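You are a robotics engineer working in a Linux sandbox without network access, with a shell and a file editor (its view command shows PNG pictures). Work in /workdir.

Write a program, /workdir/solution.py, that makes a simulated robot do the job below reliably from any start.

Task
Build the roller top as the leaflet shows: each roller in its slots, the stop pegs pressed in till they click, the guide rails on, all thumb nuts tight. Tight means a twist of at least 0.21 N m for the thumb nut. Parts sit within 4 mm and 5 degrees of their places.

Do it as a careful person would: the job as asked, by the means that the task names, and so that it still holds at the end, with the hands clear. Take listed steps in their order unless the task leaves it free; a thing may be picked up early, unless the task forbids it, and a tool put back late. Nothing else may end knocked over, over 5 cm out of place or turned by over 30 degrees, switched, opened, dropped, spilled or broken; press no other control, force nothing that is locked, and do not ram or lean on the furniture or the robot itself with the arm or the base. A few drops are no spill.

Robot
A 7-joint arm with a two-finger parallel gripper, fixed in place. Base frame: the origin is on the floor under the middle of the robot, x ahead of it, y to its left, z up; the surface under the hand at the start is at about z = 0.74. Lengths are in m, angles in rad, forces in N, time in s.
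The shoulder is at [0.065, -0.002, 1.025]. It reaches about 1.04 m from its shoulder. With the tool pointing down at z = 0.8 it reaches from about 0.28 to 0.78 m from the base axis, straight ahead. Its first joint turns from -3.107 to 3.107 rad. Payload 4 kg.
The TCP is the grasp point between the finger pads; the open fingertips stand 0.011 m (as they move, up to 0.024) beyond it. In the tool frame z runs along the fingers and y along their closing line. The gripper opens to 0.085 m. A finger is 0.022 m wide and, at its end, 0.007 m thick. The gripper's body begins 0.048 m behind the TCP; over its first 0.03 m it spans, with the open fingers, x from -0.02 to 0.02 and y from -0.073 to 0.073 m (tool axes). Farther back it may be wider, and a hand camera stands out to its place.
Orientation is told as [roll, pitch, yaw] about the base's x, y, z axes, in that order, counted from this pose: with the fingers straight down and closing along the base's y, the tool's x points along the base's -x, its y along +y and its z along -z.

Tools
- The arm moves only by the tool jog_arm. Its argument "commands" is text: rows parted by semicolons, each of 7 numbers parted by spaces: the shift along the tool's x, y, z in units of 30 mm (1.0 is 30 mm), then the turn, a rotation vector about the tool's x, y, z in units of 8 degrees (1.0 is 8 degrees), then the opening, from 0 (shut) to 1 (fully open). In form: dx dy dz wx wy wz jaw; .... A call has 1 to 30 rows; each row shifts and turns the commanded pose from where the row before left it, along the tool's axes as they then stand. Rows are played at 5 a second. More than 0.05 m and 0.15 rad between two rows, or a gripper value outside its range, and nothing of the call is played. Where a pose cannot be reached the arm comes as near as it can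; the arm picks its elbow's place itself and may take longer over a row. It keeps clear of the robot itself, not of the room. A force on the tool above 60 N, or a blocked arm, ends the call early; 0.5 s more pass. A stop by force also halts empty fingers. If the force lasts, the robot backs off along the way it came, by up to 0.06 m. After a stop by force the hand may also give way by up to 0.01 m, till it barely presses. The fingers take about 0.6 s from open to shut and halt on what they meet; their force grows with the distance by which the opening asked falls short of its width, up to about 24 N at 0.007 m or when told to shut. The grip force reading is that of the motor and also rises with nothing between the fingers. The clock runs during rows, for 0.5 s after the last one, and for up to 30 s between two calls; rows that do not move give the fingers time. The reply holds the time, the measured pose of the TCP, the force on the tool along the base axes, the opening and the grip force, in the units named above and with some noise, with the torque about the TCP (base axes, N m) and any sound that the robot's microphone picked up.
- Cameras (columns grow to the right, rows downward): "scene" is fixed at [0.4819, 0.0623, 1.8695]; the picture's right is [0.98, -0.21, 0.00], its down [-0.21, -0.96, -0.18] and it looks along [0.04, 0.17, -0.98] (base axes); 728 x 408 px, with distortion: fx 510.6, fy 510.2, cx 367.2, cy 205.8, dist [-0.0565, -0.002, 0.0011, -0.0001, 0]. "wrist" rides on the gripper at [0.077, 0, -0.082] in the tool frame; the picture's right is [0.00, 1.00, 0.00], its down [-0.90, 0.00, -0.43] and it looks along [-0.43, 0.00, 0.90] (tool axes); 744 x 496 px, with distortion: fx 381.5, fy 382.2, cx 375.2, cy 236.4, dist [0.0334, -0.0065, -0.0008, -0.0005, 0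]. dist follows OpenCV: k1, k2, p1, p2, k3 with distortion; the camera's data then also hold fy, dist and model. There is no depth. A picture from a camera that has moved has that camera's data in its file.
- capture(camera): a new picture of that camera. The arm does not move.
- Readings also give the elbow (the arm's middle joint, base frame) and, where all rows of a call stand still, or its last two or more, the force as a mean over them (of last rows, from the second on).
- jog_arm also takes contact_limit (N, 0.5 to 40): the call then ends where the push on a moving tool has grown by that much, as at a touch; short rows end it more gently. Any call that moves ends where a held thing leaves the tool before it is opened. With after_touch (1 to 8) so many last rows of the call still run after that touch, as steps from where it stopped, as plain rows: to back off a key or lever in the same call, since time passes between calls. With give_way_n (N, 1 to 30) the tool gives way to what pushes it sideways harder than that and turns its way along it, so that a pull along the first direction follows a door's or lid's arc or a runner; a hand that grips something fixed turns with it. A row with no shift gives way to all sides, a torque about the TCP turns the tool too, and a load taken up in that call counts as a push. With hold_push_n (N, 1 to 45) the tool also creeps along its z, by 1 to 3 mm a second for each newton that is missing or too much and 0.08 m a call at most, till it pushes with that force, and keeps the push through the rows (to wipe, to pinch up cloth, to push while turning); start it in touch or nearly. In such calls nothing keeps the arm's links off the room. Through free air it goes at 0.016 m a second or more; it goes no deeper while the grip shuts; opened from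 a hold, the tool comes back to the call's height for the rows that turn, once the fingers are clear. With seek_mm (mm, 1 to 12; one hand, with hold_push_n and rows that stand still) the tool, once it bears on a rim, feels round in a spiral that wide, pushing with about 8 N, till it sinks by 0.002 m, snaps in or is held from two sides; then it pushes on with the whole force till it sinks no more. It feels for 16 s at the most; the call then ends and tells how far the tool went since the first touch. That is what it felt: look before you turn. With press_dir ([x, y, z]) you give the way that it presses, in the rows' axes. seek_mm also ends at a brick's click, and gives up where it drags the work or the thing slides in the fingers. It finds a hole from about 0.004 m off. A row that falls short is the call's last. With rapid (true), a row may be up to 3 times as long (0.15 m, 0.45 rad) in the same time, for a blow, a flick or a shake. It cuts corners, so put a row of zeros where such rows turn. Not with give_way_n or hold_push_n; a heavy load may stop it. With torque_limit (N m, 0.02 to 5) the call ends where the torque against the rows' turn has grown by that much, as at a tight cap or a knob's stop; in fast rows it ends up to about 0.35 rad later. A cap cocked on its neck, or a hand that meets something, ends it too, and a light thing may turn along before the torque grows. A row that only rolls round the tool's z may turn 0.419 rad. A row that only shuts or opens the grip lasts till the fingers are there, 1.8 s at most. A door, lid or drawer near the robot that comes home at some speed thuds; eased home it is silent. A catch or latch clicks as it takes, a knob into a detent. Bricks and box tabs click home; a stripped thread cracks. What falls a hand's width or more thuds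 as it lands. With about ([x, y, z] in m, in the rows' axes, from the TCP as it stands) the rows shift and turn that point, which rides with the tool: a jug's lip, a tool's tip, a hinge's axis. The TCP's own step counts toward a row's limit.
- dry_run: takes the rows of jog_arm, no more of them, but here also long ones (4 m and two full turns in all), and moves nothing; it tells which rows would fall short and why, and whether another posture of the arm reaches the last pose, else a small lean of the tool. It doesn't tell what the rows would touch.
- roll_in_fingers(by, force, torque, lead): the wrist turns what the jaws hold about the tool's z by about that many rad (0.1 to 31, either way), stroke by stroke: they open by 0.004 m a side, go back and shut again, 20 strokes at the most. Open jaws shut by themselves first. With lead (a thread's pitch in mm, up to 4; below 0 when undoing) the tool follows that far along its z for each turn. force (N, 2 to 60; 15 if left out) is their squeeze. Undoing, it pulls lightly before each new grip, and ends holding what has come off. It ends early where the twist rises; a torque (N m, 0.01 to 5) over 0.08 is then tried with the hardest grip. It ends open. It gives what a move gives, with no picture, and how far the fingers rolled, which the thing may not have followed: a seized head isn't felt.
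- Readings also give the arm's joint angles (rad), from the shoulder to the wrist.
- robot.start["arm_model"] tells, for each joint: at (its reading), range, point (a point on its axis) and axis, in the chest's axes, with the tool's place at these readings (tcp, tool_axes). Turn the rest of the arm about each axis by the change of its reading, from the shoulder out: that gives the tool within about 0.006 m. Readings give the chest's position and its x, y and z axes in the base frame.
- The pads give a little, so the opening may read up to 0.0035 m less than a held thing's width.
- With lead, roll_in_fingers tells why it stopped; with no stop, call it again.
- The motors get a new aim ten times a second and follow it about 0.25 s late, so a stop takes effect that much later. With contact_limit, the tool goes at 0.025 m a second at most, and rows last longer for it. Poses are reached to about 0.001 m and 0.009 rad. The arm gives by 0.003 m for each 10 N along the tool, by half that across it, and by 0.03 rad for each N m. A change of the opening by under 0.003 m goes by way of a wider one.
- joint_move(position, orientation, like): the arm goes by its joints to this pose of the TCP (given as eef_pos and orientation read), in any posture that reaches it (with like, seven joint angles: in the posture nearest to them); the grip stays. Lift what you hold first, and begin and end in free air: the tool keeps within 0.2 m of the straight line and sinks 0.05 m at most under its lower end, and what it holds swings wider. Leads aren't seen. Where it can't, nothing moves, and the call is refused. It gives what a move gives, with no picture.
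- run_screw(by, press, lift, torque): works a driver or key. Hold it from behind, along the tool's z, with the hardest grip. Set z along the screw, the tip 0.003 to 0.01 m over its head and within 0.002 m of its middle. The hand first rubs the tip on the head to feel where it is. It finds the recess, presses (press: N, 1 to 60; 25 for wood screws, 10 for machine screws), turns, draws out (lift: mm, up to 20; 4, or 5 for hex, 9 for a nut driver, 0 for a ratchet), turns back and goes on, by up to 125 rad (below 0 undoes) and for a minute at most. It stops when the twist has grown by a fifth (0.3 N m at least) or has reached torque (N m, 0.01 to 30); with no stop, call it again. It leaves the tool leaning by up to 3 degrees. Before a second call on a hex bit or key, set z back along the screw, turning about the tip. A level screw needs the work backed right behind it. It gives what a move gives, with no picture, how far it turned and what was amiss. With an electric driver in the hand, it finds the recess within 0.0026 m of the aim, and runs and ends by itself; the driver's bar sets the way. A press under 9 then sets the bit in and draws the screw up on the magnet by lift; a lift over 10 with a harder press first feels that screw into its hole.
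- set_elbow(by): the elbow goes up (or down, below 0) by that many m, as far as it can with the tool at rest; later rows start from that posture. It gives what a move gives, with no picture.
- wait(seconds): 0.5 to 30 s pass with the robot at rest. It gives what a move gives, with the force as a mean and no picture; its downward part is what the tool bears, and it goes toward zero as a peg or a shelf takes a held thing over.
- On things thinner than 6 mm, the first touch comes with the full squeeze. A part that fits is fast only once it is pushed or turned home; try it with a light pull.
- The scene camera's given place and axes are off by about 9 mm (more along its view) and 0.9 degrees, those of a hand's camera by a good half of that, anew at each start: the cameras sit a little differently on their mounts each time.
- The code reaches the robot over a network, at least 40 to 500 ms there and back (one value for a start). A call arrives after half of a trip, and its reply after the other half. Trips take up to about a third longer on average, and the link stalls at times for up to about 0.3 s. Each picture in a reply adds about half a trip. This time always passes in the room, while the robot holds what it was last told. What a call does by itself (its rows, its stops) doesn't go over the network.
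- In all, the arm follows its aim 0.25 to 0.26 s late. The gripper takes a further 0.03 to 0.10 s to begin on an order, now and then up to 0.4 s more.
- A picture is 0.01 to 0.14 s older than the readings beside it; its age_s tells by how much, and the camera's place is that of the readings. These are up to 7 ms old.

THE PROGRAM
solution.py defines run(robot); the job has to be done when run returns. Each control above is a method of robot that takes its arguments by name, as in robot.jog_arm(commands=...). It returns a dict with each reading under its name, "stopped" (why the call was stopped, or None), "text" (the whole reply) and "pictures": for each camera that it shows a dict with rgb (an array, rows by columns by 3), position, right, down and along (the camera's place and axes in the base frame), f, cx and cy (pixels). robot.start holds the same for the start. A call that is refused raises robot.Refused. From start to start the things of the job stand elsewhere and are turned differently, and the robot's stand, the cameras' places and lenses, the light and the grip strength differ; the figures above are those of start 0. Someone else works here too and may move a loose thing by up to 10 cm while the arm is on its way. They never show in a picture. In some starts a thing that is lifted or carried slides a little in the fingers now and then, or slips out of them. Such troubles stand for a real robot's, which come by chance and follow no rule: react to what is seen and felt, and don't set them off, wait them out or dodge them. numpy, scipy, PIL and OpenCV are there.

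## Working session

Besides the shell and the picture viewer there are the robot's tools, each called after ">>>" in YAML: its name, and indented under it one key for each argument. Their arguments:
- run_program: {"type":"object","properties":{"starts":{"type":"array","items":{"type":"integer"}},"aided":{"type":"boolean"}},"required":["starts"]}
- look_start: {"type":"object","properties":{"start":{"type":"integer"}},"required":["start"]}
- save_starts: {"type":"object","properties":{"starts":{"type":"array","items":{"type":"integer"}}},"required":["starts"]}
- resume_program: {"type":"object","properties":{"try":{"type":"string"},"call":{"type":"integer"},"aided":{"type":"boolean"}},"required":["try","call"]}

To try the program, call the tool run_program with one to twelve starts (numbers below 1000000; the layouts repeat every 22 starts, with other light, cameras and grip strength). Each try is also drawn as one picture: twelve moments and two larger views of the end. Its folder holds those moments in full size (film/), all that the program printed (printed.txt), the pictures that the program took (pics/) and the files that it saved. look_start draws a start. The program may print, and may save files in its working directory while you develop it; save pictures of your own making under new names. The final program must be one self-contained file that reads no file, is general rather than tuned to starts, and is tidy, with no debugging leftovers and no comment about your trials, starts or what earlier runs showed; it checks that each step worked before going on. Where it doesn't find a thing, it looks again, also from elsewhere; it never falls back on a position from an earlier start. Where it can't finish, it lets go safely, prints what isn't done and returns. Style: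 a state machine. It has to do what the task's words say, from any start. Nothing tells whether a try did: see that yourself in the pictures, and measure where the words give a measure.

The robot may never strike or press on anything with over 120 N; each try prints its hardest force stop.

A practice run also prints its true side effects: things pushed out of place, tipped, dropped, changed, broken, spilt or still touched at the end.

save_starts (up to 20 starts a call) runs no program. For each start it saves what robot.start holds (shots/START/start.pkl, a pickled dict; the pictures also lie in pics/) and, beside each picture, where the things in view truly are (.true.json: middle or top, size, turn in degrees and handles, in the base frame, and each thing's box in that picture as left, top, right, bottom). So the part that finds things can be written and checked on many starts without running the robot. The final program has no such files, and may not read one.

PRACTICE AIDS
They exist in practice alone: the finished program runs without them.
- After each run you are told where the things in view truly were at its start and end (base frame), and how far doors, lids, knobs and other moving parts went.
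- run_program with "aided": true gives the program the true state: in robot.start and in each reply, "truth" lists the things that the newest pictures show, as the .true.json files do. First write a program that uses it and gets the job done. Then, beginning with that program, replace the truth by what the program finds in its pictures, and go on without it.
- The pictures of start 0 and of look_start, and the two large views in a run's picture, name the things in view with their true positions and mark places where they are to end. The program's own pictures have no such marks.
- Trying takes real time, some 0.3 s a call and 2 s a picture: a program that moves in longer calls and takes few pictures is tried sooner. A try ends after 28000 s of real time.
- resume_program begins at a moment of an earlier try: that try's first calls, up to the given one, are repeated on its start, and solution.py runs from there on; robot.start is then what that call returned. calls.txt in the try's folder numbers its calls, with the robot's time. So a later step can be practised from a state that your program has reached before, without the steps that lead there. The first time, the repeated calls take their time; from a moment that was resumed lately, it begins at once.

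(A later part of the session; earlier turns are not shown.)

```bash
cd /workdir; wc -l dev/p*.py; cat dev/p1_head.py
```

```text
  603 dev/p1_head.py
  129 dev/p2_find.py
  217 dev/p3_arm.py
  150 dev/p4_plan.py
  495 dev/p5_job.py
 1594 total
"""Builds the roller top: brake rollers, plain rollers, stop pegs, guide rails, thumb nuts.

The scene camera tells roughly where the work lies. Everything else is measured with the wrist
camera, by fitting edge models of the parts to its pictures, and checked by touch.
Lengths are in m, angles in rad, forces in N. Poses are 4 x 4 matrices in the base frame.
"""
import enum
import functools
import itertools
from dataclasses import dataclass

import cv2
import numpy as np
from scipy.spatial.transform import Rotation

# The frame, from its middle on the table: x toward the peg holes, z up.
FRAME_HALF = 0.175
WALL_IN, WALL_OUT, WALL_TOP = 0.0645, 0.0805, 0.034
SLOT_X = -0.150 + 0.044 * np.arange(7)
SLOT_HALF, SLOT_MOUTH, SLOT_FLOOR = 0.0046, 0.0068, 0.020
PLATE_TOP = 0.007
BAR_X, BAR_TOP = 0.1408, 0.026
HOLE_X, HOLE_Y, HOLE_R, PEG_SEAT_Z = 0.158, 0.028, 0.0053, 0.037
STUD_X, STUD_Y, STUD_R, STUD_TOP = 0.128, 0.0725, 0.0029, 0.0608

# The parts, each from its middle. Rollers and rails lie along x, pegs and nuts stand along z.
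ROLLER_R, ROLLER_BODY, ROLLER_CAP, ROLLER_PIN_R = 0.014, 0.059, 0.062, 0.004
PEG_R, PEG_HALF, PEG_BODY = 0.00975, 0.025, (-0.0102, 0.0238)
RAIL_R, RAIL_HALF, RAIL_HOLE_R = 0.008, 0.170, 0.0036
NUT_R, NUT_HALF, NUT_BODY, NUT_CAP_R, NUT_CAP_Z = 0.0139, 0.0085, (-0.003, 0.0083), 0.0127, 0.0098

TABLE_Z = 0.74
RACK_Z = 0.020
BRAKE_SLOTS = (3, 6)

# The hand and the arm.
TIP = 0.0237
PAD_HALF = 0.011
FULL_OPENING = 0.085
SHOULDER = np.array([0.06, 0.0, 1.025])
UPPER_ARM, FOREARM, WRIST_BACK = 0.4208, 0.3145, 0.3095
NEAREST, REACH, MOST_TWIST = 0.26, 0.726, 2.6
CAMERA_LEAN = 0.445

X, Y, Z = np.eye(3)


# ---------------------------------------------------------------------------------- geometry

def wrap(angle):
    return (angle + np.pi) % (2 * np.pi) - np.pi


def unit(v):
    return v / (np.linalg.norm(v, axis=-1, keepdims=True) + 1e-12)


def ramp(value, low, high):
    return np.clip((value - low) / (high - low), 0, 1)


def turn(vector):
    return Rotation.from_rotvec(vector).as_matrix()


def turn_of(matrix):
    return Rotation.from_matrix(matrix).as_rotvec()


def pose(position=(0, 0, 0), axes=np.eye(3)):
    result = np.eye(4)
    result[:3, :3], result[:3, 3] = axes, position
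    return result


def inverse(p):
    return pose(-p[:3, :3].T @ p[:3, 3], p[:3, :3].T)


def carry(p, points):
    return np.asarray(points) @ p[:3, :3].T + p[:3, 3]


def shifted(p, by):
    return pose(p[:3, 3] + by, p[:3, :3])


def turned(p, vector, about):
    r = turn(vector)
    return pose(about + r @ (p[:3, 3] - about), r @ p[:3, :3])


def yaw_of(p):
    return np.arctan2(p[1, 0], p[0, 0])


def tool_axes(heading, pitch=0.0, roll=0.0):
    """Fingers down with the camera toward heading; pitch swings the fingers that way too."""
    return turn(Z * heading) @ turn(X * (np.pi + roll)) @ turn(Y * pitch)


def apart(a, b):
    return np.linalg.norm(a[:2, 3] - b[:2, 3])


@dataclass
class Solid:
    """A box with rounded edges that may hide a thing or stand in the hand's way."""
    place: np.ndarray
    half: tuple
    radius: float = 0.0

    def distance(self, points):
        q = np.abs(carry(inverse(self.place), points)) - self.half + self.radius
        return np.linalg.norm(np.maximum(q, 0), axis=-1) + np.minimum(q.max(-1), 0) - self.radius

    def hides(self, points, eye):
        back = inverse(self.place)
        p = carry(back, points)
        ray = carry(back, eye) - p + 1e-9
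        half = np.array(self.half) - 0.0004
        a, b = (-half - p) / ray, (half - p) / ray
        enter, leave = np.minimum(a, b).max(1), np.maximum(a, b).min(1)
        return (leave > enter) & (leave > 0) & (enter < 1)


def block(place, low, high):
    low, high = np.array(low), np.array(high)
    return Solid(place @ pose((low + high) / 2), np.abs(high - low) / 2)


def hand_boxes(opening):
    """Corners of the boxes that make up the two fingers, in the tool frame."""
    half, back = opening / 2, 0.013 * (opening / FULL_OPENING) ** 3
    boxes = [((-PAD_HALF, half, -0.014), (PAD_HALF, half + 0.0075, TIP)),
             ((-0.008, half, -0.020), (0.008, half + 0.0135, 0.015)),
             ((-0.019, min(half, 0.012), -0.050), (0.019, half + 0.0135, -0.019)),
             ((-0.0135, half, -0.050), (0.0135, half + 0.033, -0.020))]
    return [(np.array(low) * (1, side, 1) - Z * back, np.array(high) * (1, side, 1) - Z * back)
            for low, high in boxes for side in (-1, 1)]


HAND_BODY = (((-0.020, -0.073, -0.078), (0.020, 0.073, -0.048)), ((-0.040, -0.064, -0.150), (0.040, 0.064, -0.078)),
             ((0.040, -0.045, -0.125), (0.102, 0.045, -0.070)), ((-0.062, -0.030, -0.130), (-0.040, 0.030, -0.088)),
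             ((-0.048, -0.048, -0.330), (0.082, 0.048, -0.150)))


def skin(low, high, spacing):
    """Points on the faces of a box."""
    ticks = [np.linspace(a, b, int(abs(b - a) / spacing) + 2) for a, b in zip(low, high)]
    points = np.array(list(itertools.product(*ticks)))
    return points[(np.isclose(points, low) | np.isclose(points, high)).any(1)]


@functools.lru_cache(maxsize=None)
def hand_points(opening):
    return np.vstack([skin(*box, 0.009) for box in hand_boxes(opening)] + [skin(*box, 0.025) for box in HAND_BODY])


def corners(low, high):
    return np.array(list(itertools.product(*zip(low, high))))


# ---------------------------------------------------------------------------------- pictures

CLIPPED = 250
TABLE_OVER_PLATE = np.array([2.66, 2.52, 2.17])


def table_tint(picture):
    """The commonest bright colour of a downward picture, which is that of the table."""
    rgb = picture["rgb"][::4, ::4].reshape(-1, 3) + 1.0
    rgb = rgb[(rgb.mean(1) > min(np.median(rgb.mean(1)), 130)) & (rgb.max(1) < CLIPPED)]
    hue = np.log(rgb[:, [0, 2]] / rgb[:, [1]])
    counts, red, blue = np.histogram2d(*hue.T, bins=100, range=[(-0.75, 0.75)] * 2)
    i, j = np.unravel_index(cv2.GaussianBlur(counts, (0, 0), 1.2).argmax(), counts.shape)
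    return np.median(rgb[np.abs(hue - (red[i], blue[j])).max(1) < 0.05], axis=0)


def camera_pose(picture):
    axes = np.array([picture["right"], picture["down"], picture["along"]]).T
    return pose(picture["position"], turn(turn_of(axes)))


class View:
    """A picture with its camera. That of the wrist sits at mount on the tool."""

    def __init__(self, picture, tint, tool=None, mount=None, opening=None, margin=4):
        self.picture, self.tool, self.opening = picture, tool, opening
        self.rgb = cv2.GaussianBlur(picture["rgb"].astype(np.float32), (0, 0), 0.7)
        self.size = np.array(self.rgb.shape[1::-1])
        self.tint = np.float32(tint)
        self.layers = {}
        self.set_mount(mount, margin)

    def set_mount(self, mount, margin=4):
        """Places the camera, and marks the pixels that the fingers leave open."""
        self.camera = camera_pose(self.picture) if self.tool is None else self.tool @ mount
        self.eye = self.camera[:3, 3]
        hand = np.zeros(self.rgb.shape[:2], np.uint8)
        if self.tool is not None:
            for box in hand_boxes(self.opening):
                outline = self.project(carry(self.tool, corners(*box)))
                cv2.fillConvexPoly(hand, cv2.convexHull(outline.astype(np.int32)), 1)
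            hand = cv2.dilate(hand, np.ones((2 * margin + 1,) * 2, np.uint8))
        self.open = np.float32(hand == 0)

    def project(self, points):
        p = self.picture
        q = (points - self.eye) @ self.camera[:3, :3]
        depth = np.maximum(q[..., 2], 1e-3)
        x, y = np.clip(q[..., 0] / depth, -2, 2), np.clip(q[..., 1] / depth, -2, 2)
        k1, k2, p1, p2 = p["dist"][:4]
        r = x * x + y * y
        gain = 1 + k1 * r + k2 * r * r
        return np.stack([p["f"] * (x * gain + 2 * p1 * x * y + p2 * (r + 2 * x * x)) + p["cx"],
                         p["fy"] * (y * gain + p1 * (r + 2 * y * y) + 2 * p2 * x * y) + p["cy"]], -1)

    @staticmethod
    def read(image, pixels, how=cv2.INTER_LINEAR):
        pixels = np.float32(pixels)
        return cv2.remap(image, pixels[..., 0], pixels[..., 1], how)

    def colour(self, name):
        """How much each pixel looks like the named colour, from 0 to 1."""
        if not self.layers:
            raw = cv2.GaussianBlur(self.rgb, (0, 0), 0.7)
            soft = (raw + 2) / self.tint
            soft = np.where(raw > CLIPPED, soft.max(2, keepdims=True), soft)    # glare passes for table
            r, g, b = soft[..., 0], soft[..., 1], soft[..., 2]
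            cool, green = np.log(b / r), np.log(g / r)
            plain = ramp(np.abs(cool), 0.15, 0.08) * ramp(np.abs(green), 0.10, 0.05)
            lit = g[(plain > 0.9) & (g > 0.5)]
            value = soft.mean(2) / (np.median(lit) if lit.size > 0.05 * g.size else 1.0)
            table = plain * ramp(value, 0.35, 0.5)
            red = ramp(green, -0.55, -0.85) * ramp(cool, -0.2, -0.4)
            yellow = ramp(np.log(b / g), -0.16, -0.32) * ramp(green / np.minimum(cool, -0.01), 0.36, 0.27)
            grey = ramp(cool, 0.06, 0.15) * ramp(cool, 0.9, 0.6)
            dark = ramp(value, 0.62, 0.42) * ramp(cool, -0.2, -0.05) * ramp(cool, 0.9, 0.6)
            self.layers = {
                "table": table, "thing": 1 - table, "red": red, "yellow": yellow,
                "blue": ramp(cool, 0.6, 0.95) * ramp(np.log(b / g), 0.3, 0.5),
                "grey": grey * ramp(value, 0.27, 0.42),
                "paper": np.maximum(grey * ramp(value, 0.25, 0.4), 0.5 * (raw.min(2) > CLIPPED)),
                "dark": np.maximum(dark, grey * ramp(value, 0.85, 0.65)),
                "wood": ramp(cool, -0.15, -0.28) * ramp(green, -0.1, -0.18) * (1 - red) * (1 - yellow)}
        return np.float32(self.layers[name])


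def plate_tint(view, frame):
    """The table's colour in this light, judged by the frame's dark floor, which no glare washes out."""
    pixels = view.project(carry(frame, skin((-0.11, -0.04, PLATE_TOP), (0.11, 0.04, PLATE_TOP), 0.005)))[None]
    return TABLE_OVER_PLATE * np.median(view.read(view.rgb, pixels)[view.read(view.open, pixels) > 0.9] + 1, axis=0)


def share(views, colour, points, solids=()):
    """The mean of a colour over the points, wherever they are in sight."""
    total, count = 0.0, 0
    for view in views:
        visible = in_sight(points, view.eye, solids)
        if len(visible):
            pixels = view.project(visible)[None]
            seen = view.read(view.open, pixels) > 0.9
            total, count = total + view.read(view.colour(colour), pixels)[seen].sum(), count + seen.sum()
    return total / max(count, 1)


def from_above(views, colour, centre, radius, step):
    """A map of a colour on the level plane through centre, from -0.5 to 0.5 (0: unseen), and its points."""
    ticks = np.arange(-radius, radius, step)
    grid = centre + ticks[None, :, None] * X + ticks[:, None, None] * Y
    total = count = np.zeros(grid.shape[:2], np.float32)
    for view in views:
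        pixels = view.project(grid)
        seen = view.read(view.open, pixels) > 0.9
        total, count = total + (view.read(view.colour(colour), pixels) - 0.5) * seen, count + seen
    return total / np.maximum(count, 1), grid


# ------------------------------------------------------------------------------- edge models
# An edge sample is a row: its point, the way its edge runs, and the way into its surface.

def line(a, b, count, inward=Z):
    a, b = np.array(a, float), np.array(b, float)
    points = a + (b - a) * (np.arange(count)[:, None] + 1) / (count + 1)
    return np.hstack([points, np.tile(unit(b - a), (count, 1)), np.tile(inward, (count, 1))])


def ring(centre, radius, count, axis=Z, inward=1.0):
    u = Y if axis[0] else X
    angle = np.arange(count)[:, None] * 2 * np.pi / count
    out = np.cos(angle) * u + np.sin(angle) * np.cross(axis, u)
    return np.hstack([centre + radius * out, np.cross(axis, out), -inward * out])


def flanks(eye, axis, radius, low, high, count, base=np.zeros(3)):
    """The two straight edges that a cylinder shows to the eye."""
    toward = eye - base - ((eye - base) @ axis) * axis
    cosine = min(radius / np.linalg.norm(toward), 0.9)
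    edges = []
    for side in (-1, 1):
        out = cosine * unit(toward) + side * np.sqrt(1 - cosine ** 2) * np.cross(axis, unit(toward))
        edges.append(line(base + radius * out + low * axis, base + radius * out + high * axis, count, -out))
    return np.vstack(edges)


def cylinder(eye, axis, radius, low, high, count, capped=False):
    """The outline of a cylinder; if capped, that of its side alone."""
    edges = [flanks(eye, axis, radius, low, high, count)]
    for end, way in ((low, -axis), (high, axis)):
        rim = ring(end * axis, radius, 40, axis)
        side_seen = (unit(eye - rim[:, :3]) * -rim[:, 6:]).sum(1)
        if (eye - end * axis) @ way > 0 and not capped:
            edges.append(rim[side_seen < 0])
        else:
            rim[:, 6:] = -way
            edges.append(rim[side_seen > (0.25 if capped else 0)])
    return np.vstack(edges)


def roller_edges(eye):
    return cylinder(eye, X, ROLLER_R, -ROLLER_BODY, ROLLER_BODY, 30, capped=True)


def peg_edges(eye):
    return cylinder(eye, Z, PEG_R, *PEG_BODY, 10)


def nut_edges(eye):
    cap = ring(NUT_CAP_Z * Z, NUT_CAP_R, 40)
    return np.vstack([cylinder(eye, Z, NUT_R, *NUT_BODY, 4), cap[(unit(eye - cap[:, :3]) * cap[:, 6:]).sum(1) < 0.1]])


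def rail_edges(eye):
    half = np.array([RAIL_HALF, RAIL_R, RAIL_R])
    edges = [ring(np.array([x, 0, RAIL_R]), RAIL_HOLE_R, 16, inward=-1.0) for x in (-STUD_X, STUD_X)]
    for (i, j, k), a, b in itertools.product(((0, 1, 2), (1, 0, 2), (2, 0, 1)), (-1, 1), (-1, 1)):
        along, u, v = np.eye(3)[[i, j, k]]
        if (a * eye[j] > half[j]) != (b * eye[k] > half[k]):
            middle = a * half[j] * u + b * half[k] * v
            edges.append(line(middle - half[i] * along, middle + half[i] * along,
                              (70, 6, 2)[i], -unit(a * u + b * v)))
    return np.vstack(edges)


def teeth(gap):
    return zip(np.r_[-FRAME_HALF, SLOT_X + gap], np.r_[SLOT_X - gap, FRAME_HALF])


def frame_solids(place, slotted=False):
    solids = [block(place, (BAR_X, -WALL_IN, 0), (FRAME_HALF, WALL_IN, BAR_TOP)),
              block(place, (-FRAME_HALF, -WALL_IN, 0), (FRAME_HALF, WALL_IN, PLATE_TOP))]
    for s in (-1, 1):
        spans = [(-FRAME_HALF, FRAME_HALF, SLOT_FLOOR if slotted else WALL_TOP)]
        if slotted:
            spans += [(a, b, WALL_TOP - 0.003) for a, b in teeth(SLOT_HALF)]
            spans += [(a, b, WALL_TOP) for a, b in teeth(SLOT_MOUTH)]
        else:
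            solids += [Solid(place @ pose((x, s * STUD_Y, STUD_TOP / 2)), (0.003, 0.003, STUD_TOP / 2))
                       for x in (-STUD_X, STUD_X)]
        solids += [block(place, (a, s * WALL_IN, 0), (b, s * WALL_OUT, top)) for a, b, top in spans]
    return solids


def fixed_frame_edges():
    edges = [line((x, -0.06, z), (x, 0.06, z), 16)
             for x, z in ((BAR_X, BAR_TOP), (FRAME_HALF, BAR_TOP), (-FRAME_HALF, PLATE_TOP))]
    for s in (-1, 1):
        edges.append(ring(np.array([HOLE_X, s * HOLE_Y, BAR_TOP]), HOLE_R, 14))
        edges.append(line((-FRAME_HALF, s * WALL_OUT, PLATE_TOP), (FRAME_HALF, s * WALL_OUT, PLATE_TOP), 16))
        for a, b in teeth(SLOT_MOUTH):
            edges.append(line((a, s * WALL_IN, WALL_TOP), (b, s * WALL_IN, WALL_TOP), 5))
            edges.append(line((a, s * WALL_OUT, WALL_TOP), (b, s * WALL_OUT, WALL_TOP), 3))
            edges += [line((x, s * WALL_IN, WALL_TOP), (x, s * WALL_OUT, WALL_TOP),
                           4 if abs(x) == FRAME_HALF else 2) for x in (a, b)]
        for x, y in itertools.product(SLOT_X, (s * WALL_IN, s * WALL_OUT)):
            edges.append(line((x - SLOT_HALF, y, SLOT_FLOOR), (x + SLOT_HALF, y, SLOT_FLOOR), 1))
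            edges += [line((x + d, y, SLOT_FLOOR + 0.001), (x + d, y, WALL_TOP - 0.005), 2)
                      for d in (-SLOT_HALF, SLOT_HALF)]
    return np.vstack(edges)


FRAME_EDGES = fixed_frame_edges()
FRAME_BODY = frame_solids(pose(), slotted=True)


def in_sight(edges, eye, solids):
    hidden = np.zeros(len(edges), bool)
    for solid in solids:
        hidden |= solid.hides(edges[:, :3], eye)
    return edges[~hidden]


def frame_edges(eye):
    studs = [flanks(eye, Z, STUD_R, WALL_TOP + 0.002, STUD_TOP - 0.001, 5, np.array([x, y, 0]))
             for x in (-STUD_X, STUD_X) for y in (-STUD_Y, STUD_Y)]
    return in_sight(np.vstack([FRAME_EDGES] + studs), eye, FRAME_BODY)


@dataclass(frozen=True)
class Kind:
    name: str
    edges: object
    colour: str
    half: tuple             # of the box around it
    width: float = 0.0      # between the fingers
    rest: float = 0.0       # height of its middle where it waits
    low: float = 0.0        # how far under its middle the fingertips may reach
    entry: float = 0.0      # how far over its seat it first meets the frame
    home: float = 0.0       # how far over its seat it may come to rest when it is set down

    @property
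    def long(self):
        return self.half[0] > 0.05

    def solid(self, place):
        return Solid(place, self.half, 0.0 if self is RAIL else 0.7 * min(self.half))


ROLLER_BOX = (ROLLER_CAP, ROLLER_R, ROLLER_R)
FRAME = Kind("roller frame", frame_edges, "thing", (FRAME_HALF, WALL_OUT, WALL_TOP))
BRAKE = Kind("brake roller", roller_edges, "blue", ROLLER_BOX, 0.028, RACK_Z, 0.012, 0.014, 0.003)
PLAIN = Kind("plain roller", roller_edges, "grey", ROLLER_BOX, 0.028, RACK_Z, 0.012, 0.014, 0.003)
PEG = Kind("stop peg", peg_edges, "red", (PEG_R, PEG_R, PEG_HALF), 0.020, PEG_HALF, 0.001, 0.015, 0.0135)
RAIL = Kind("guide rail", rail_edges, "yellow", (RAIL_HALF, RAIL_R, RAIL_R), 0.016, RAIL_R, 0.003, 0.027, 0.003)
NUT = Kind("thumb nut", nut_edges, "dark", (NUT_R, NUT_R, NUT_HALF), 0.028, NUT_HALF, 0.006, 0.011, 0.009)
ROLLERS = (BRAKE, PLAIN)
BUILD_ORDER = (BRAKE, PLAIN, PEG, RAIL, NUT)


# ----------------------------------------------------------------------------------- fitting

PROFILE_STEP = 0.5
SCATTER = np.random.default_rng(0).uniform(-1, 1, (4000, 6))


@dataclass
class Fit:
    place: np.ndarray
    support: float = 0.0    # share of the edge samples in sight that found an edge
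    found: int = 0          # how many did
    seen: float = 0.0       # share of the edge samples that is in sight


@dataclass
class Profiles:
    """Edge strength across the model's edges in one view, and how the edges move with the pose."""
    points: np.ndarray
    slope: np.ndarray
    offsets: np.ndarray
    strength: np.ndarray
    total: int
    trust: float = 1.0

    def rows(self, about, axes):
        return np.hstack([self.slope @ axes, np.cross(self.points - about, self.slope) @ axes])

    def peaks(self):
        """The offset of the likeliest edge for each sample, and whether there is one."""
        s = self.strength
        crest = (s[:, 1:-1] >= s[:, :-2]) & (s[:, 1:-1] > s[:, 2:])
        near = np.exp(-0.5 * (self.offsets[1:-1] / self.offsets[-1]) ** 2)
        k = (crest * s[:, 1:-1] * near).argmax(1) + 1
        before, peak, after = (s[np.arange(len(s)), k + d] for d in (-1, 0, 1))
        fine = np.clip(0.5 * (before - after) / np.minimum(before - 2 * peak + after, -1e-6), -0.5, 0.5)
        return self.offsets[k] + fine * PROFILE_STEP, crest.any(1) & (peak > 0.03)


def profiles(view, kind, place, solids, span):
    edges = kind.edges(carry(inverse(place), view.eye))
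    total, axes = len(edges), place[:3, :3]
    edges = np.hstack([carry(place, edges[:, :3]), edges[:, 3:6] @ axes.T, edges[:, 6:] @ axes.T])
    edges = in_sight(edges, view.eye, solids)
    pixels = view.project(edges[:, :3])
    inside = (pixels > 4).all(1) & (pixels < view.size - 5).all(1)
    inside[inside] = view.open[pixels[inside, 1].astype(int), pixels[inside, 0].astype(int)] > 0
    if inside.sum() < 4:
        return None
    points, pixels, edges = edges[inside, :3], pixels[inside], edges[inside]
    motion = np.stack([view.project(points + 1e-4 * e) - pixels for e in (X, Y, Z)], -1) / 1e-4
    along = unit(np.einsum("nij,nj->ni", motion, edges[:, 3:6]))
    across = np.c_[-along[:, 1], along[:, 0]]
    across *= np.where(np.einsum("ni,nij,nj->n", across, motion, edges[:, 6:]) > 0, -1, 1)[:, None]
    count = int(span / PROFILE_STEP) + 5
    offsets = np.arange(-count, count + 1) * PROFILE_STEP
    track = pixels[:, None] + offsets[None, :, None] * across[:, None]
    rgb = sum(view.read(view.rgb, track + d * along[:, None], cv2.INTER_CUBIC) for d in (-1, 0, 1)) / 3
    step = np.linalg.norm(rgb[:, 5:-3] - rgb[:, 3:-5], axis=2)
    strength = step / (np.linalg.norm(rgb, axis=2).mean(1, keepdims=True) + 60)
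    if kind is not FRAME:
        colour = view.read(view.colour(kind.colour), track)
        weight = ramp(colour[:, :-8] - colour[:, 8:], 0.05, 0.4)
        if kind is PLAIN:       # it may lie against the frame, which is as grey
            weight = np.maximum(weight, 0.5 * colour[:, :-8])
        if kind is NUT:         # its top may shine grey, and the frame's floor is as dark
            weight = np.maximum(weight, 0.7 * np.maximum(colour, view.read(view.colour("grey"), track))[:, :-8])
        if kind is RAIL:        # its holes are yellow inside, but dark
            weight = np.maximum(weight, ramp(rgb[:, :-8, 0] / (rgb[:, 8:, 0] + 5), 1.5, 2.0))
        strength *= weight
    strength *= view.read(view.open, track[:, 4:-4]) > 0.9
    return Profiles(points, np.einsum("ni,nij->nj", across, motion), offsets[4:-4], strength, total)


def nudged(place, change, axes):
    return shifted(turned(place, axes @ change[3:], place[:3, 3]), axes @ change[:3])


def robust_step(rows, offsets, prior, pull, scale=2.0):
    """Least squares for rows @ step = offsets that discounts outliers and keeps near pull."""
    step = np.zeros(rows.shape[1])
    for _ in range(6):
        weight = 1 / (1 + ((offsets - rows @ step) / scale) ** 2)
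        normal = (rows.T * weight) @ rows + np.diag(prior ** -2.0)
        step = np.linalg.solve(normal, (rows.T * weight) @ offsets + pull / prior ** 2)
        scale = max(0.6, scale * 0.7)
    return step


def all_profiles(view, kind, place, solids, span, built):
    """The profiles of a model and of the parts built into it, which are given as (kind, local pose)."""
    bodies = [k.solid(place @ local) for k, local in built]
    taken = [profiles(view, kind, place, [*solids, *bodies], span)]
    for (k, local), own in zip(built, bodies):
        others = [body for body in bodies if body is not own]
        taken.append(profiles(view, k, place @ local, [*solids, *others, *frame_solids(place)], span))
        if taken[-1] is not None:
            taken[-1].trust = 0.4       # they have some play in their seats
    return [p for p in taken if p is not None]


def vote(views, kind, place, solids, play, axes, built):
    """The change of pose within play that brings the most edge samples onto edges."""
    changes = np.vstack([np.zeros(6), SCATTER * play])
    score = np.zeros(len(changes))
    for view in views:
        scale = view.picture["f"] / np.linalg.norm(view.eye - place[:3, 3])
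        span = np.clip(scale * (max(play[:3]) + 0.5 * max(kind.half) * max(play[3:])), 4, 60)
        for p in all_profiles(view, kind, place, solids, span, built):
            soft = cv2.GaussianBlur(np.float32(np.tanh(p.strength / 0.08)), (0, 1), 1 + span / 8, sigmaY=0.01)
            index = (p.rows(place[:3, 3], axes) @ changes.T - p.offsets[0]) / PROFILE_STEP + 0.5
            score += np.take_along_axis(soft, np.clip(index, 0, soft.shape[1] - 1).astype(int), 1).sum(0)
    return changes[(score * (1 - 0.03 * ((changes / play) ** 2).sum(1))).argmax()]


def fit(views, kind, guess, play, solids=(), axes=None, search=True, built=()):
    """Fits a model. play bounds the shifts along and the turns about the given axes."""
    axes = guess[:3, :3] if axes is None else axes
    play = np.maximum(play, 1e-6)
    place, total = guess, np.zeros(6)
    if search:
        for part in (1.0, 0.35):
            change = vote(views, kind, place, solids, play * part, axes, built)
            place, total = nudged(place, change, axes), total + change
    for span in (4.0, 3.0, 2.5):
        taken = [p for view in views for p in all_profiles(view, kind, place, solids, span, built)]
        if not taken:
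            return Fit(guess)
        rows = np.vstack([p.rows(place[:3, 3], axes) for p in taken])
        offsets, valid = (np.concatenate(part) for part in zip(*(p.peaks() for p in taken)))
        trust = np.concatenate([np.full(len(p.points), p.trust) for p in taken])
        rows, offsets = rows * trust[:, None], offsets * trust
        change = robust_step(rows[valid], offsets[valid], play / 2, -total)
        place, total = nudged(place, change, axes), total + change
    good = valid & (np.abs(offsets - rows @ change) < (1.6 if kind is NUT else 1.1))
    return Fit(place, good.mean(), int(good.sum()), len(good) / sum(p.total for p in taken))


def slide_to_holes(views, rail, reach=0.055):
    """The rail's pose, slid along its length till its holes are where they are seen; None if none is seen."""
    shifts = np.arange(-reach, reach, 0.0005)
    score = np.zeros(len(shifts))
    for view, x in itertools.product(views, (-STUD_X, STUD_X)):
        hole, face = [-0.0015 * X, 0 * X, 0.0015 * X], [-0.008 * np.sign(x) * X, -0.0055 * Y, 0.0055 * Y]
        pixels = view.project(carry(rail, np.array(hole + face)[:, None] + (x + shifts)[:, None] * X + RAIL_R * Z))
        red = view.read(view.rgb, pixels)[..., 0] + 5
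        seen = (view.read(view.open, pixels).min(0) > 0.9) & (view.read(view.colour("yellow"), pixels)[3:].min(0) > 0.3)
        score += seen * np.maximum(0.9 - red[:3].mean(0) / red[3:].min(0), 0)
    return rail @ pose(shifts[score.argmax()] * X) if score.max() > 0.15 else None


def calibrate(views, places, mount):
    """The camera's true mount and the frame's pose, from the frame as fitted in each view."""
    place = places[0]
    prior = np.array([0.02, 0.02, 0.0005, 1e-5, 1e-5, 0.05] + [0.006] * 3 + [0.01] * 3)
    total = np.zeros(12)
    total[2] = place[2, 3] - TABLE_Z
    for span in (2.5, 5.0, 4.0, 3.0, 2.5, 2.5):
        rows, offsets = [], []
        for view, own in zip(views, places):
            p = profiles(view, FRAME, own, (), span)
            offset, valid = p.peaks()
            gap = p.points - carry(place @ inverse(own), p.points)
            offsets.append((offset + (p.slope * gap).sum(1))[valid])
            rows.append(np.hstack([p.rows(place[:3, 3], np.eye(3)), -p.rows(view.eye, view.camera[:3, :3])])[valid])
        rows, offsets = np.vstack(rows), np.concatenate(offsets)
        change = robust_step(rows, offsets, prior, -total, scale=2.0 if places[0] is places[-1] else 20.0)
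        total += change
        place = nudged(place, change[:6], np.eye(3))
        mount = mount @ pose(change[6:9], turn(change[9:]))
        places = [place] * len(views)
        for view in views:
            view.set_mount(mount, 8)
    return mount, place
```

```bash
cd /workdir; cat dev/p2_find.py
```

```text
# ----------------------------------------------------------------------------------- finding

MAP_STEP = 0.003
LEAFLET_HALF, LEAFLET_LEAN = (0.21, 0.15), np.radians(30)
CLUTTER_TOP = 0.024
SURE = 1.35


@dataclass(eq=False)
class Part:
    kind: Kind
    place: np.ndarray
    merit: float = 0.0      # how well the pictures bear it out

    @property
    def solid(self):
        return self.kind.solid(self.place)


def matches(image, grid, stencil, size, yaws, spacing):
    """Yields the poses at which a stencil, given as (inside, outside) of u and v, suits the map best."""
    ticks = MAP_STEP * np.arange(-int(size / MAP_STEP), int(size / MAP_STEP) + 1)
    x, y = np.meshgrid(ticks, ticks)
    best, best_yaw = np.full(image.shape, -1, np.float32), np.zeros(image.shape)
    for yaw in yaws:
        inside, outside = stencil(x * np.cos(yaw) + y * np.sin(yaw), y * np.cos(yaw) - x * np.sin(yaw))
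        kernel = np.float32(inside / inside.sum() - outside / outside.sum())
        score = cv2.filter2D(image, -1, kernel, borderType=cv2.BORDER_CONSTANT)
        best_yaw[score > best] = yaw
        best = np.maximum(best, score)
    while best.max() > 0.25:
        at = np.unravel_index(best.argmax(), best.shape)
        place = pose(grid[at], turn(Z * best_yaw[at]))
        yield best[at], place
        best[(np.abs(carry(inverse(place), grid)[..., :2]) < spacing).all(-1)] = -1


def candidates(views, kind, centre, radius, height):
    """Yields the places, best first, where something has the outline and colour of the kind."""
    length, width = kind.half[:2]
    rounding = 0.0 if kind.long else width

    def stencil(u, v):
        gap = Solid(pose(), (length, width, 1.0), rounding).distance(np.stack([u, v, 0 * u], -1))
        return gap < -0.001, (gap > 0.003) & (gap < 0.012)

    image, grid = from_above(views, kind.colour, np.r_[centre[:2], height], radius + length, MAP_STEP)
    yaws = np.linspace(0, np.pi, int(np.clip(3.5 * length / width, 36, 72)), endpoint=False) if kind.long else [0.0]
    return matches(image, grid, stencil, np.hypot(length, width) + 0.012, yaws, (length + 0.012, width + 0.012))


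def on_table(frame):
    return pose((*frame[:2, 3], TABLE_Z), turn(Z * yaw_of(frame)))


def find_frame(views, centre, radius, solids, built):
    for _, place in itertools.islice(candidates(views, FRAME, centre, radius, TABLE_Z + 0.015), 4):
        fits = [fit(views, FRAME, on_table(place) @ pose(axes=turn(Z * half_turn)), (0.02, 0.02, 0.025, 0, 0, 0.08),
                    solids, built=built) for half_turn in (0, np.pi)]
        best = max(fits, key=lambda f: f.support)
        log('frame?', [(f.support, f.found) for f in fits])  #D
        if best.support > 0.55 and best.found > 80:
            return on_table(best.place)
    return None


def track_frame(views, frame, solids, built):
    """The frame as measured anew near where it was, or None."""
    fits = [(trust, fit(views, FRAME, frame, reach * np.array([1, 1, 0, 0, 0, 3.5]), solids, search=trust < 1, built=built))
            for reach, trust in ((0.002, 1.0), (0.005, 0.95), (0.016, 0.85))]
    best = max(fits, key=lambda f: f[0] * f[1].support)[1]
    log('frame', [f.support for _, f in fits], best.found, between(frame, best.place) * 1e3)  #D
    return on_table(best.place) if best.support > 0.5 and best.found >= 30 else None


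def find_leaflet(views, frame):
    """The leaflet leans back from its lower edge, which parts the table from its paper."""
    def stencil(u, v):
        inside = (np.abs(u) < LEAFLET_HALF[0] - 0.01) & (v > 0) & (v < 0.03)
        return inside, 1.0 * (np.abs(u) < LEAFLET_HALF[0]) * (v < 0) * (v > -0.012) + \
            1.0 * (np.abs(np.abs(u) - LEAFLET_HALF[0] - 0.035) < 0.025) * (v > 0) * (v < 0.03)

    image, grid = from_above(views, "paper", frame[:3, 3], 0.55, MAP_STEP)
    yaws = azimuth_of(frame[:3, 3]) - np.pi / 2 + np.linspace(-1, 1, 50)
    for score, place in itertools.islice(matches(image, grid, stencil, 0.28, yaws, (0.3, 0.03)), 6):
        along, across, _ = np.abs(carry(inverse(frame), place[:3, 3]))
        if score > 0.3 and along < 0.24 and 0.11 < across < 0.34 and radius_of(place[:3, 3]) > radius_of(frame[:3, 3]):
            leaning = place @ pose(axes=turn(X * -LEAFLET_LEAN))
            return [block(leaning, (-LEAFLET_HALF[0], 0, 0), (LEAFLET_HALF[0], 0.08, 2 * LEAFLET_HALF[1]))]
    return []


def over_frame(frame, place, margin=0.0):
    return (np.abs(carry(inverse(frame), place[:3, 3])[:2]) < np.array(FRAME.half[:2]) + margin).all()


def find_parts(views, kind, wanted, frame, solids, doubted):
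    """The likeliest parts of a kind that wait on the table. Doubted places have to look all the better."""
    play = (0.012, 0.008, 0.006, 0, 0, 0.06) if kind.long else (0.008, 0.008, 0.002, 0, 0, 0)
    found = []
    for score, place in itertools.islice(candidates(views, kind, frame[:3, 3], 0.66, TABLE_Z + kind.rest), 14):
        if sum(part.merit > SURE for part in found) == wanted:
            break
        if over_frame(frame, place, 0.012 * (kind is PLAIN)) or not share(views, kind.colour, place[None, :3, 3], solids):
            continue
        result = fit(views, kind, place, play, solids)
        merit = result.support + score - 0.5 * sum(apart(result.place, other) < 0.015 for other in doubted)
        log('cand', kind.name, score, result.support, result.found, result.place[:3, 3])  #D
        if result.found >= 20 and result.support > 0.4 and \
                all(apart(result.place, part.place) > kind.width for part in found):
            found.append(Part(kind, result.place, merit))
    return sorted(found, key=lambda part: -part.merit)[:wanted]


class Clutter:
    """The wooden things on the table, as something that low fingers have to keep away from."""

    def __init__(self, views, centre):
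        image, grid = from_above(views, "wood", np.r_[centre[:2], TABLE_Z + 0.015], 0.7, MAP_STEP)
        wood = cv2.morphologyEx(np.uint8(image > 0), cv2.MORPH_OPEN, np.ones((3, 3), np.uint8))
        self.gaps = MAP_STEP * (cv2.distanceTransform(1 - wood, cv2.DIST_L2, 3) -
                                cv2.distanceTransform(wood, cv2.DIST_L2, 3))
        self.corner = grid[0, 0, :2]

    def distance(self, points):
        i, j = np.moveaxis(np.clip((points[..., :2] - self.corner) / MAP_STEP + 0.5, 0, len(self.gaps) - 1), -1, 0)
        return np.maximum(self.gaps[j.astype(int), i.astype(int)], points[..., 2] - TABLE_Z - CLUTTER_TOP)
```

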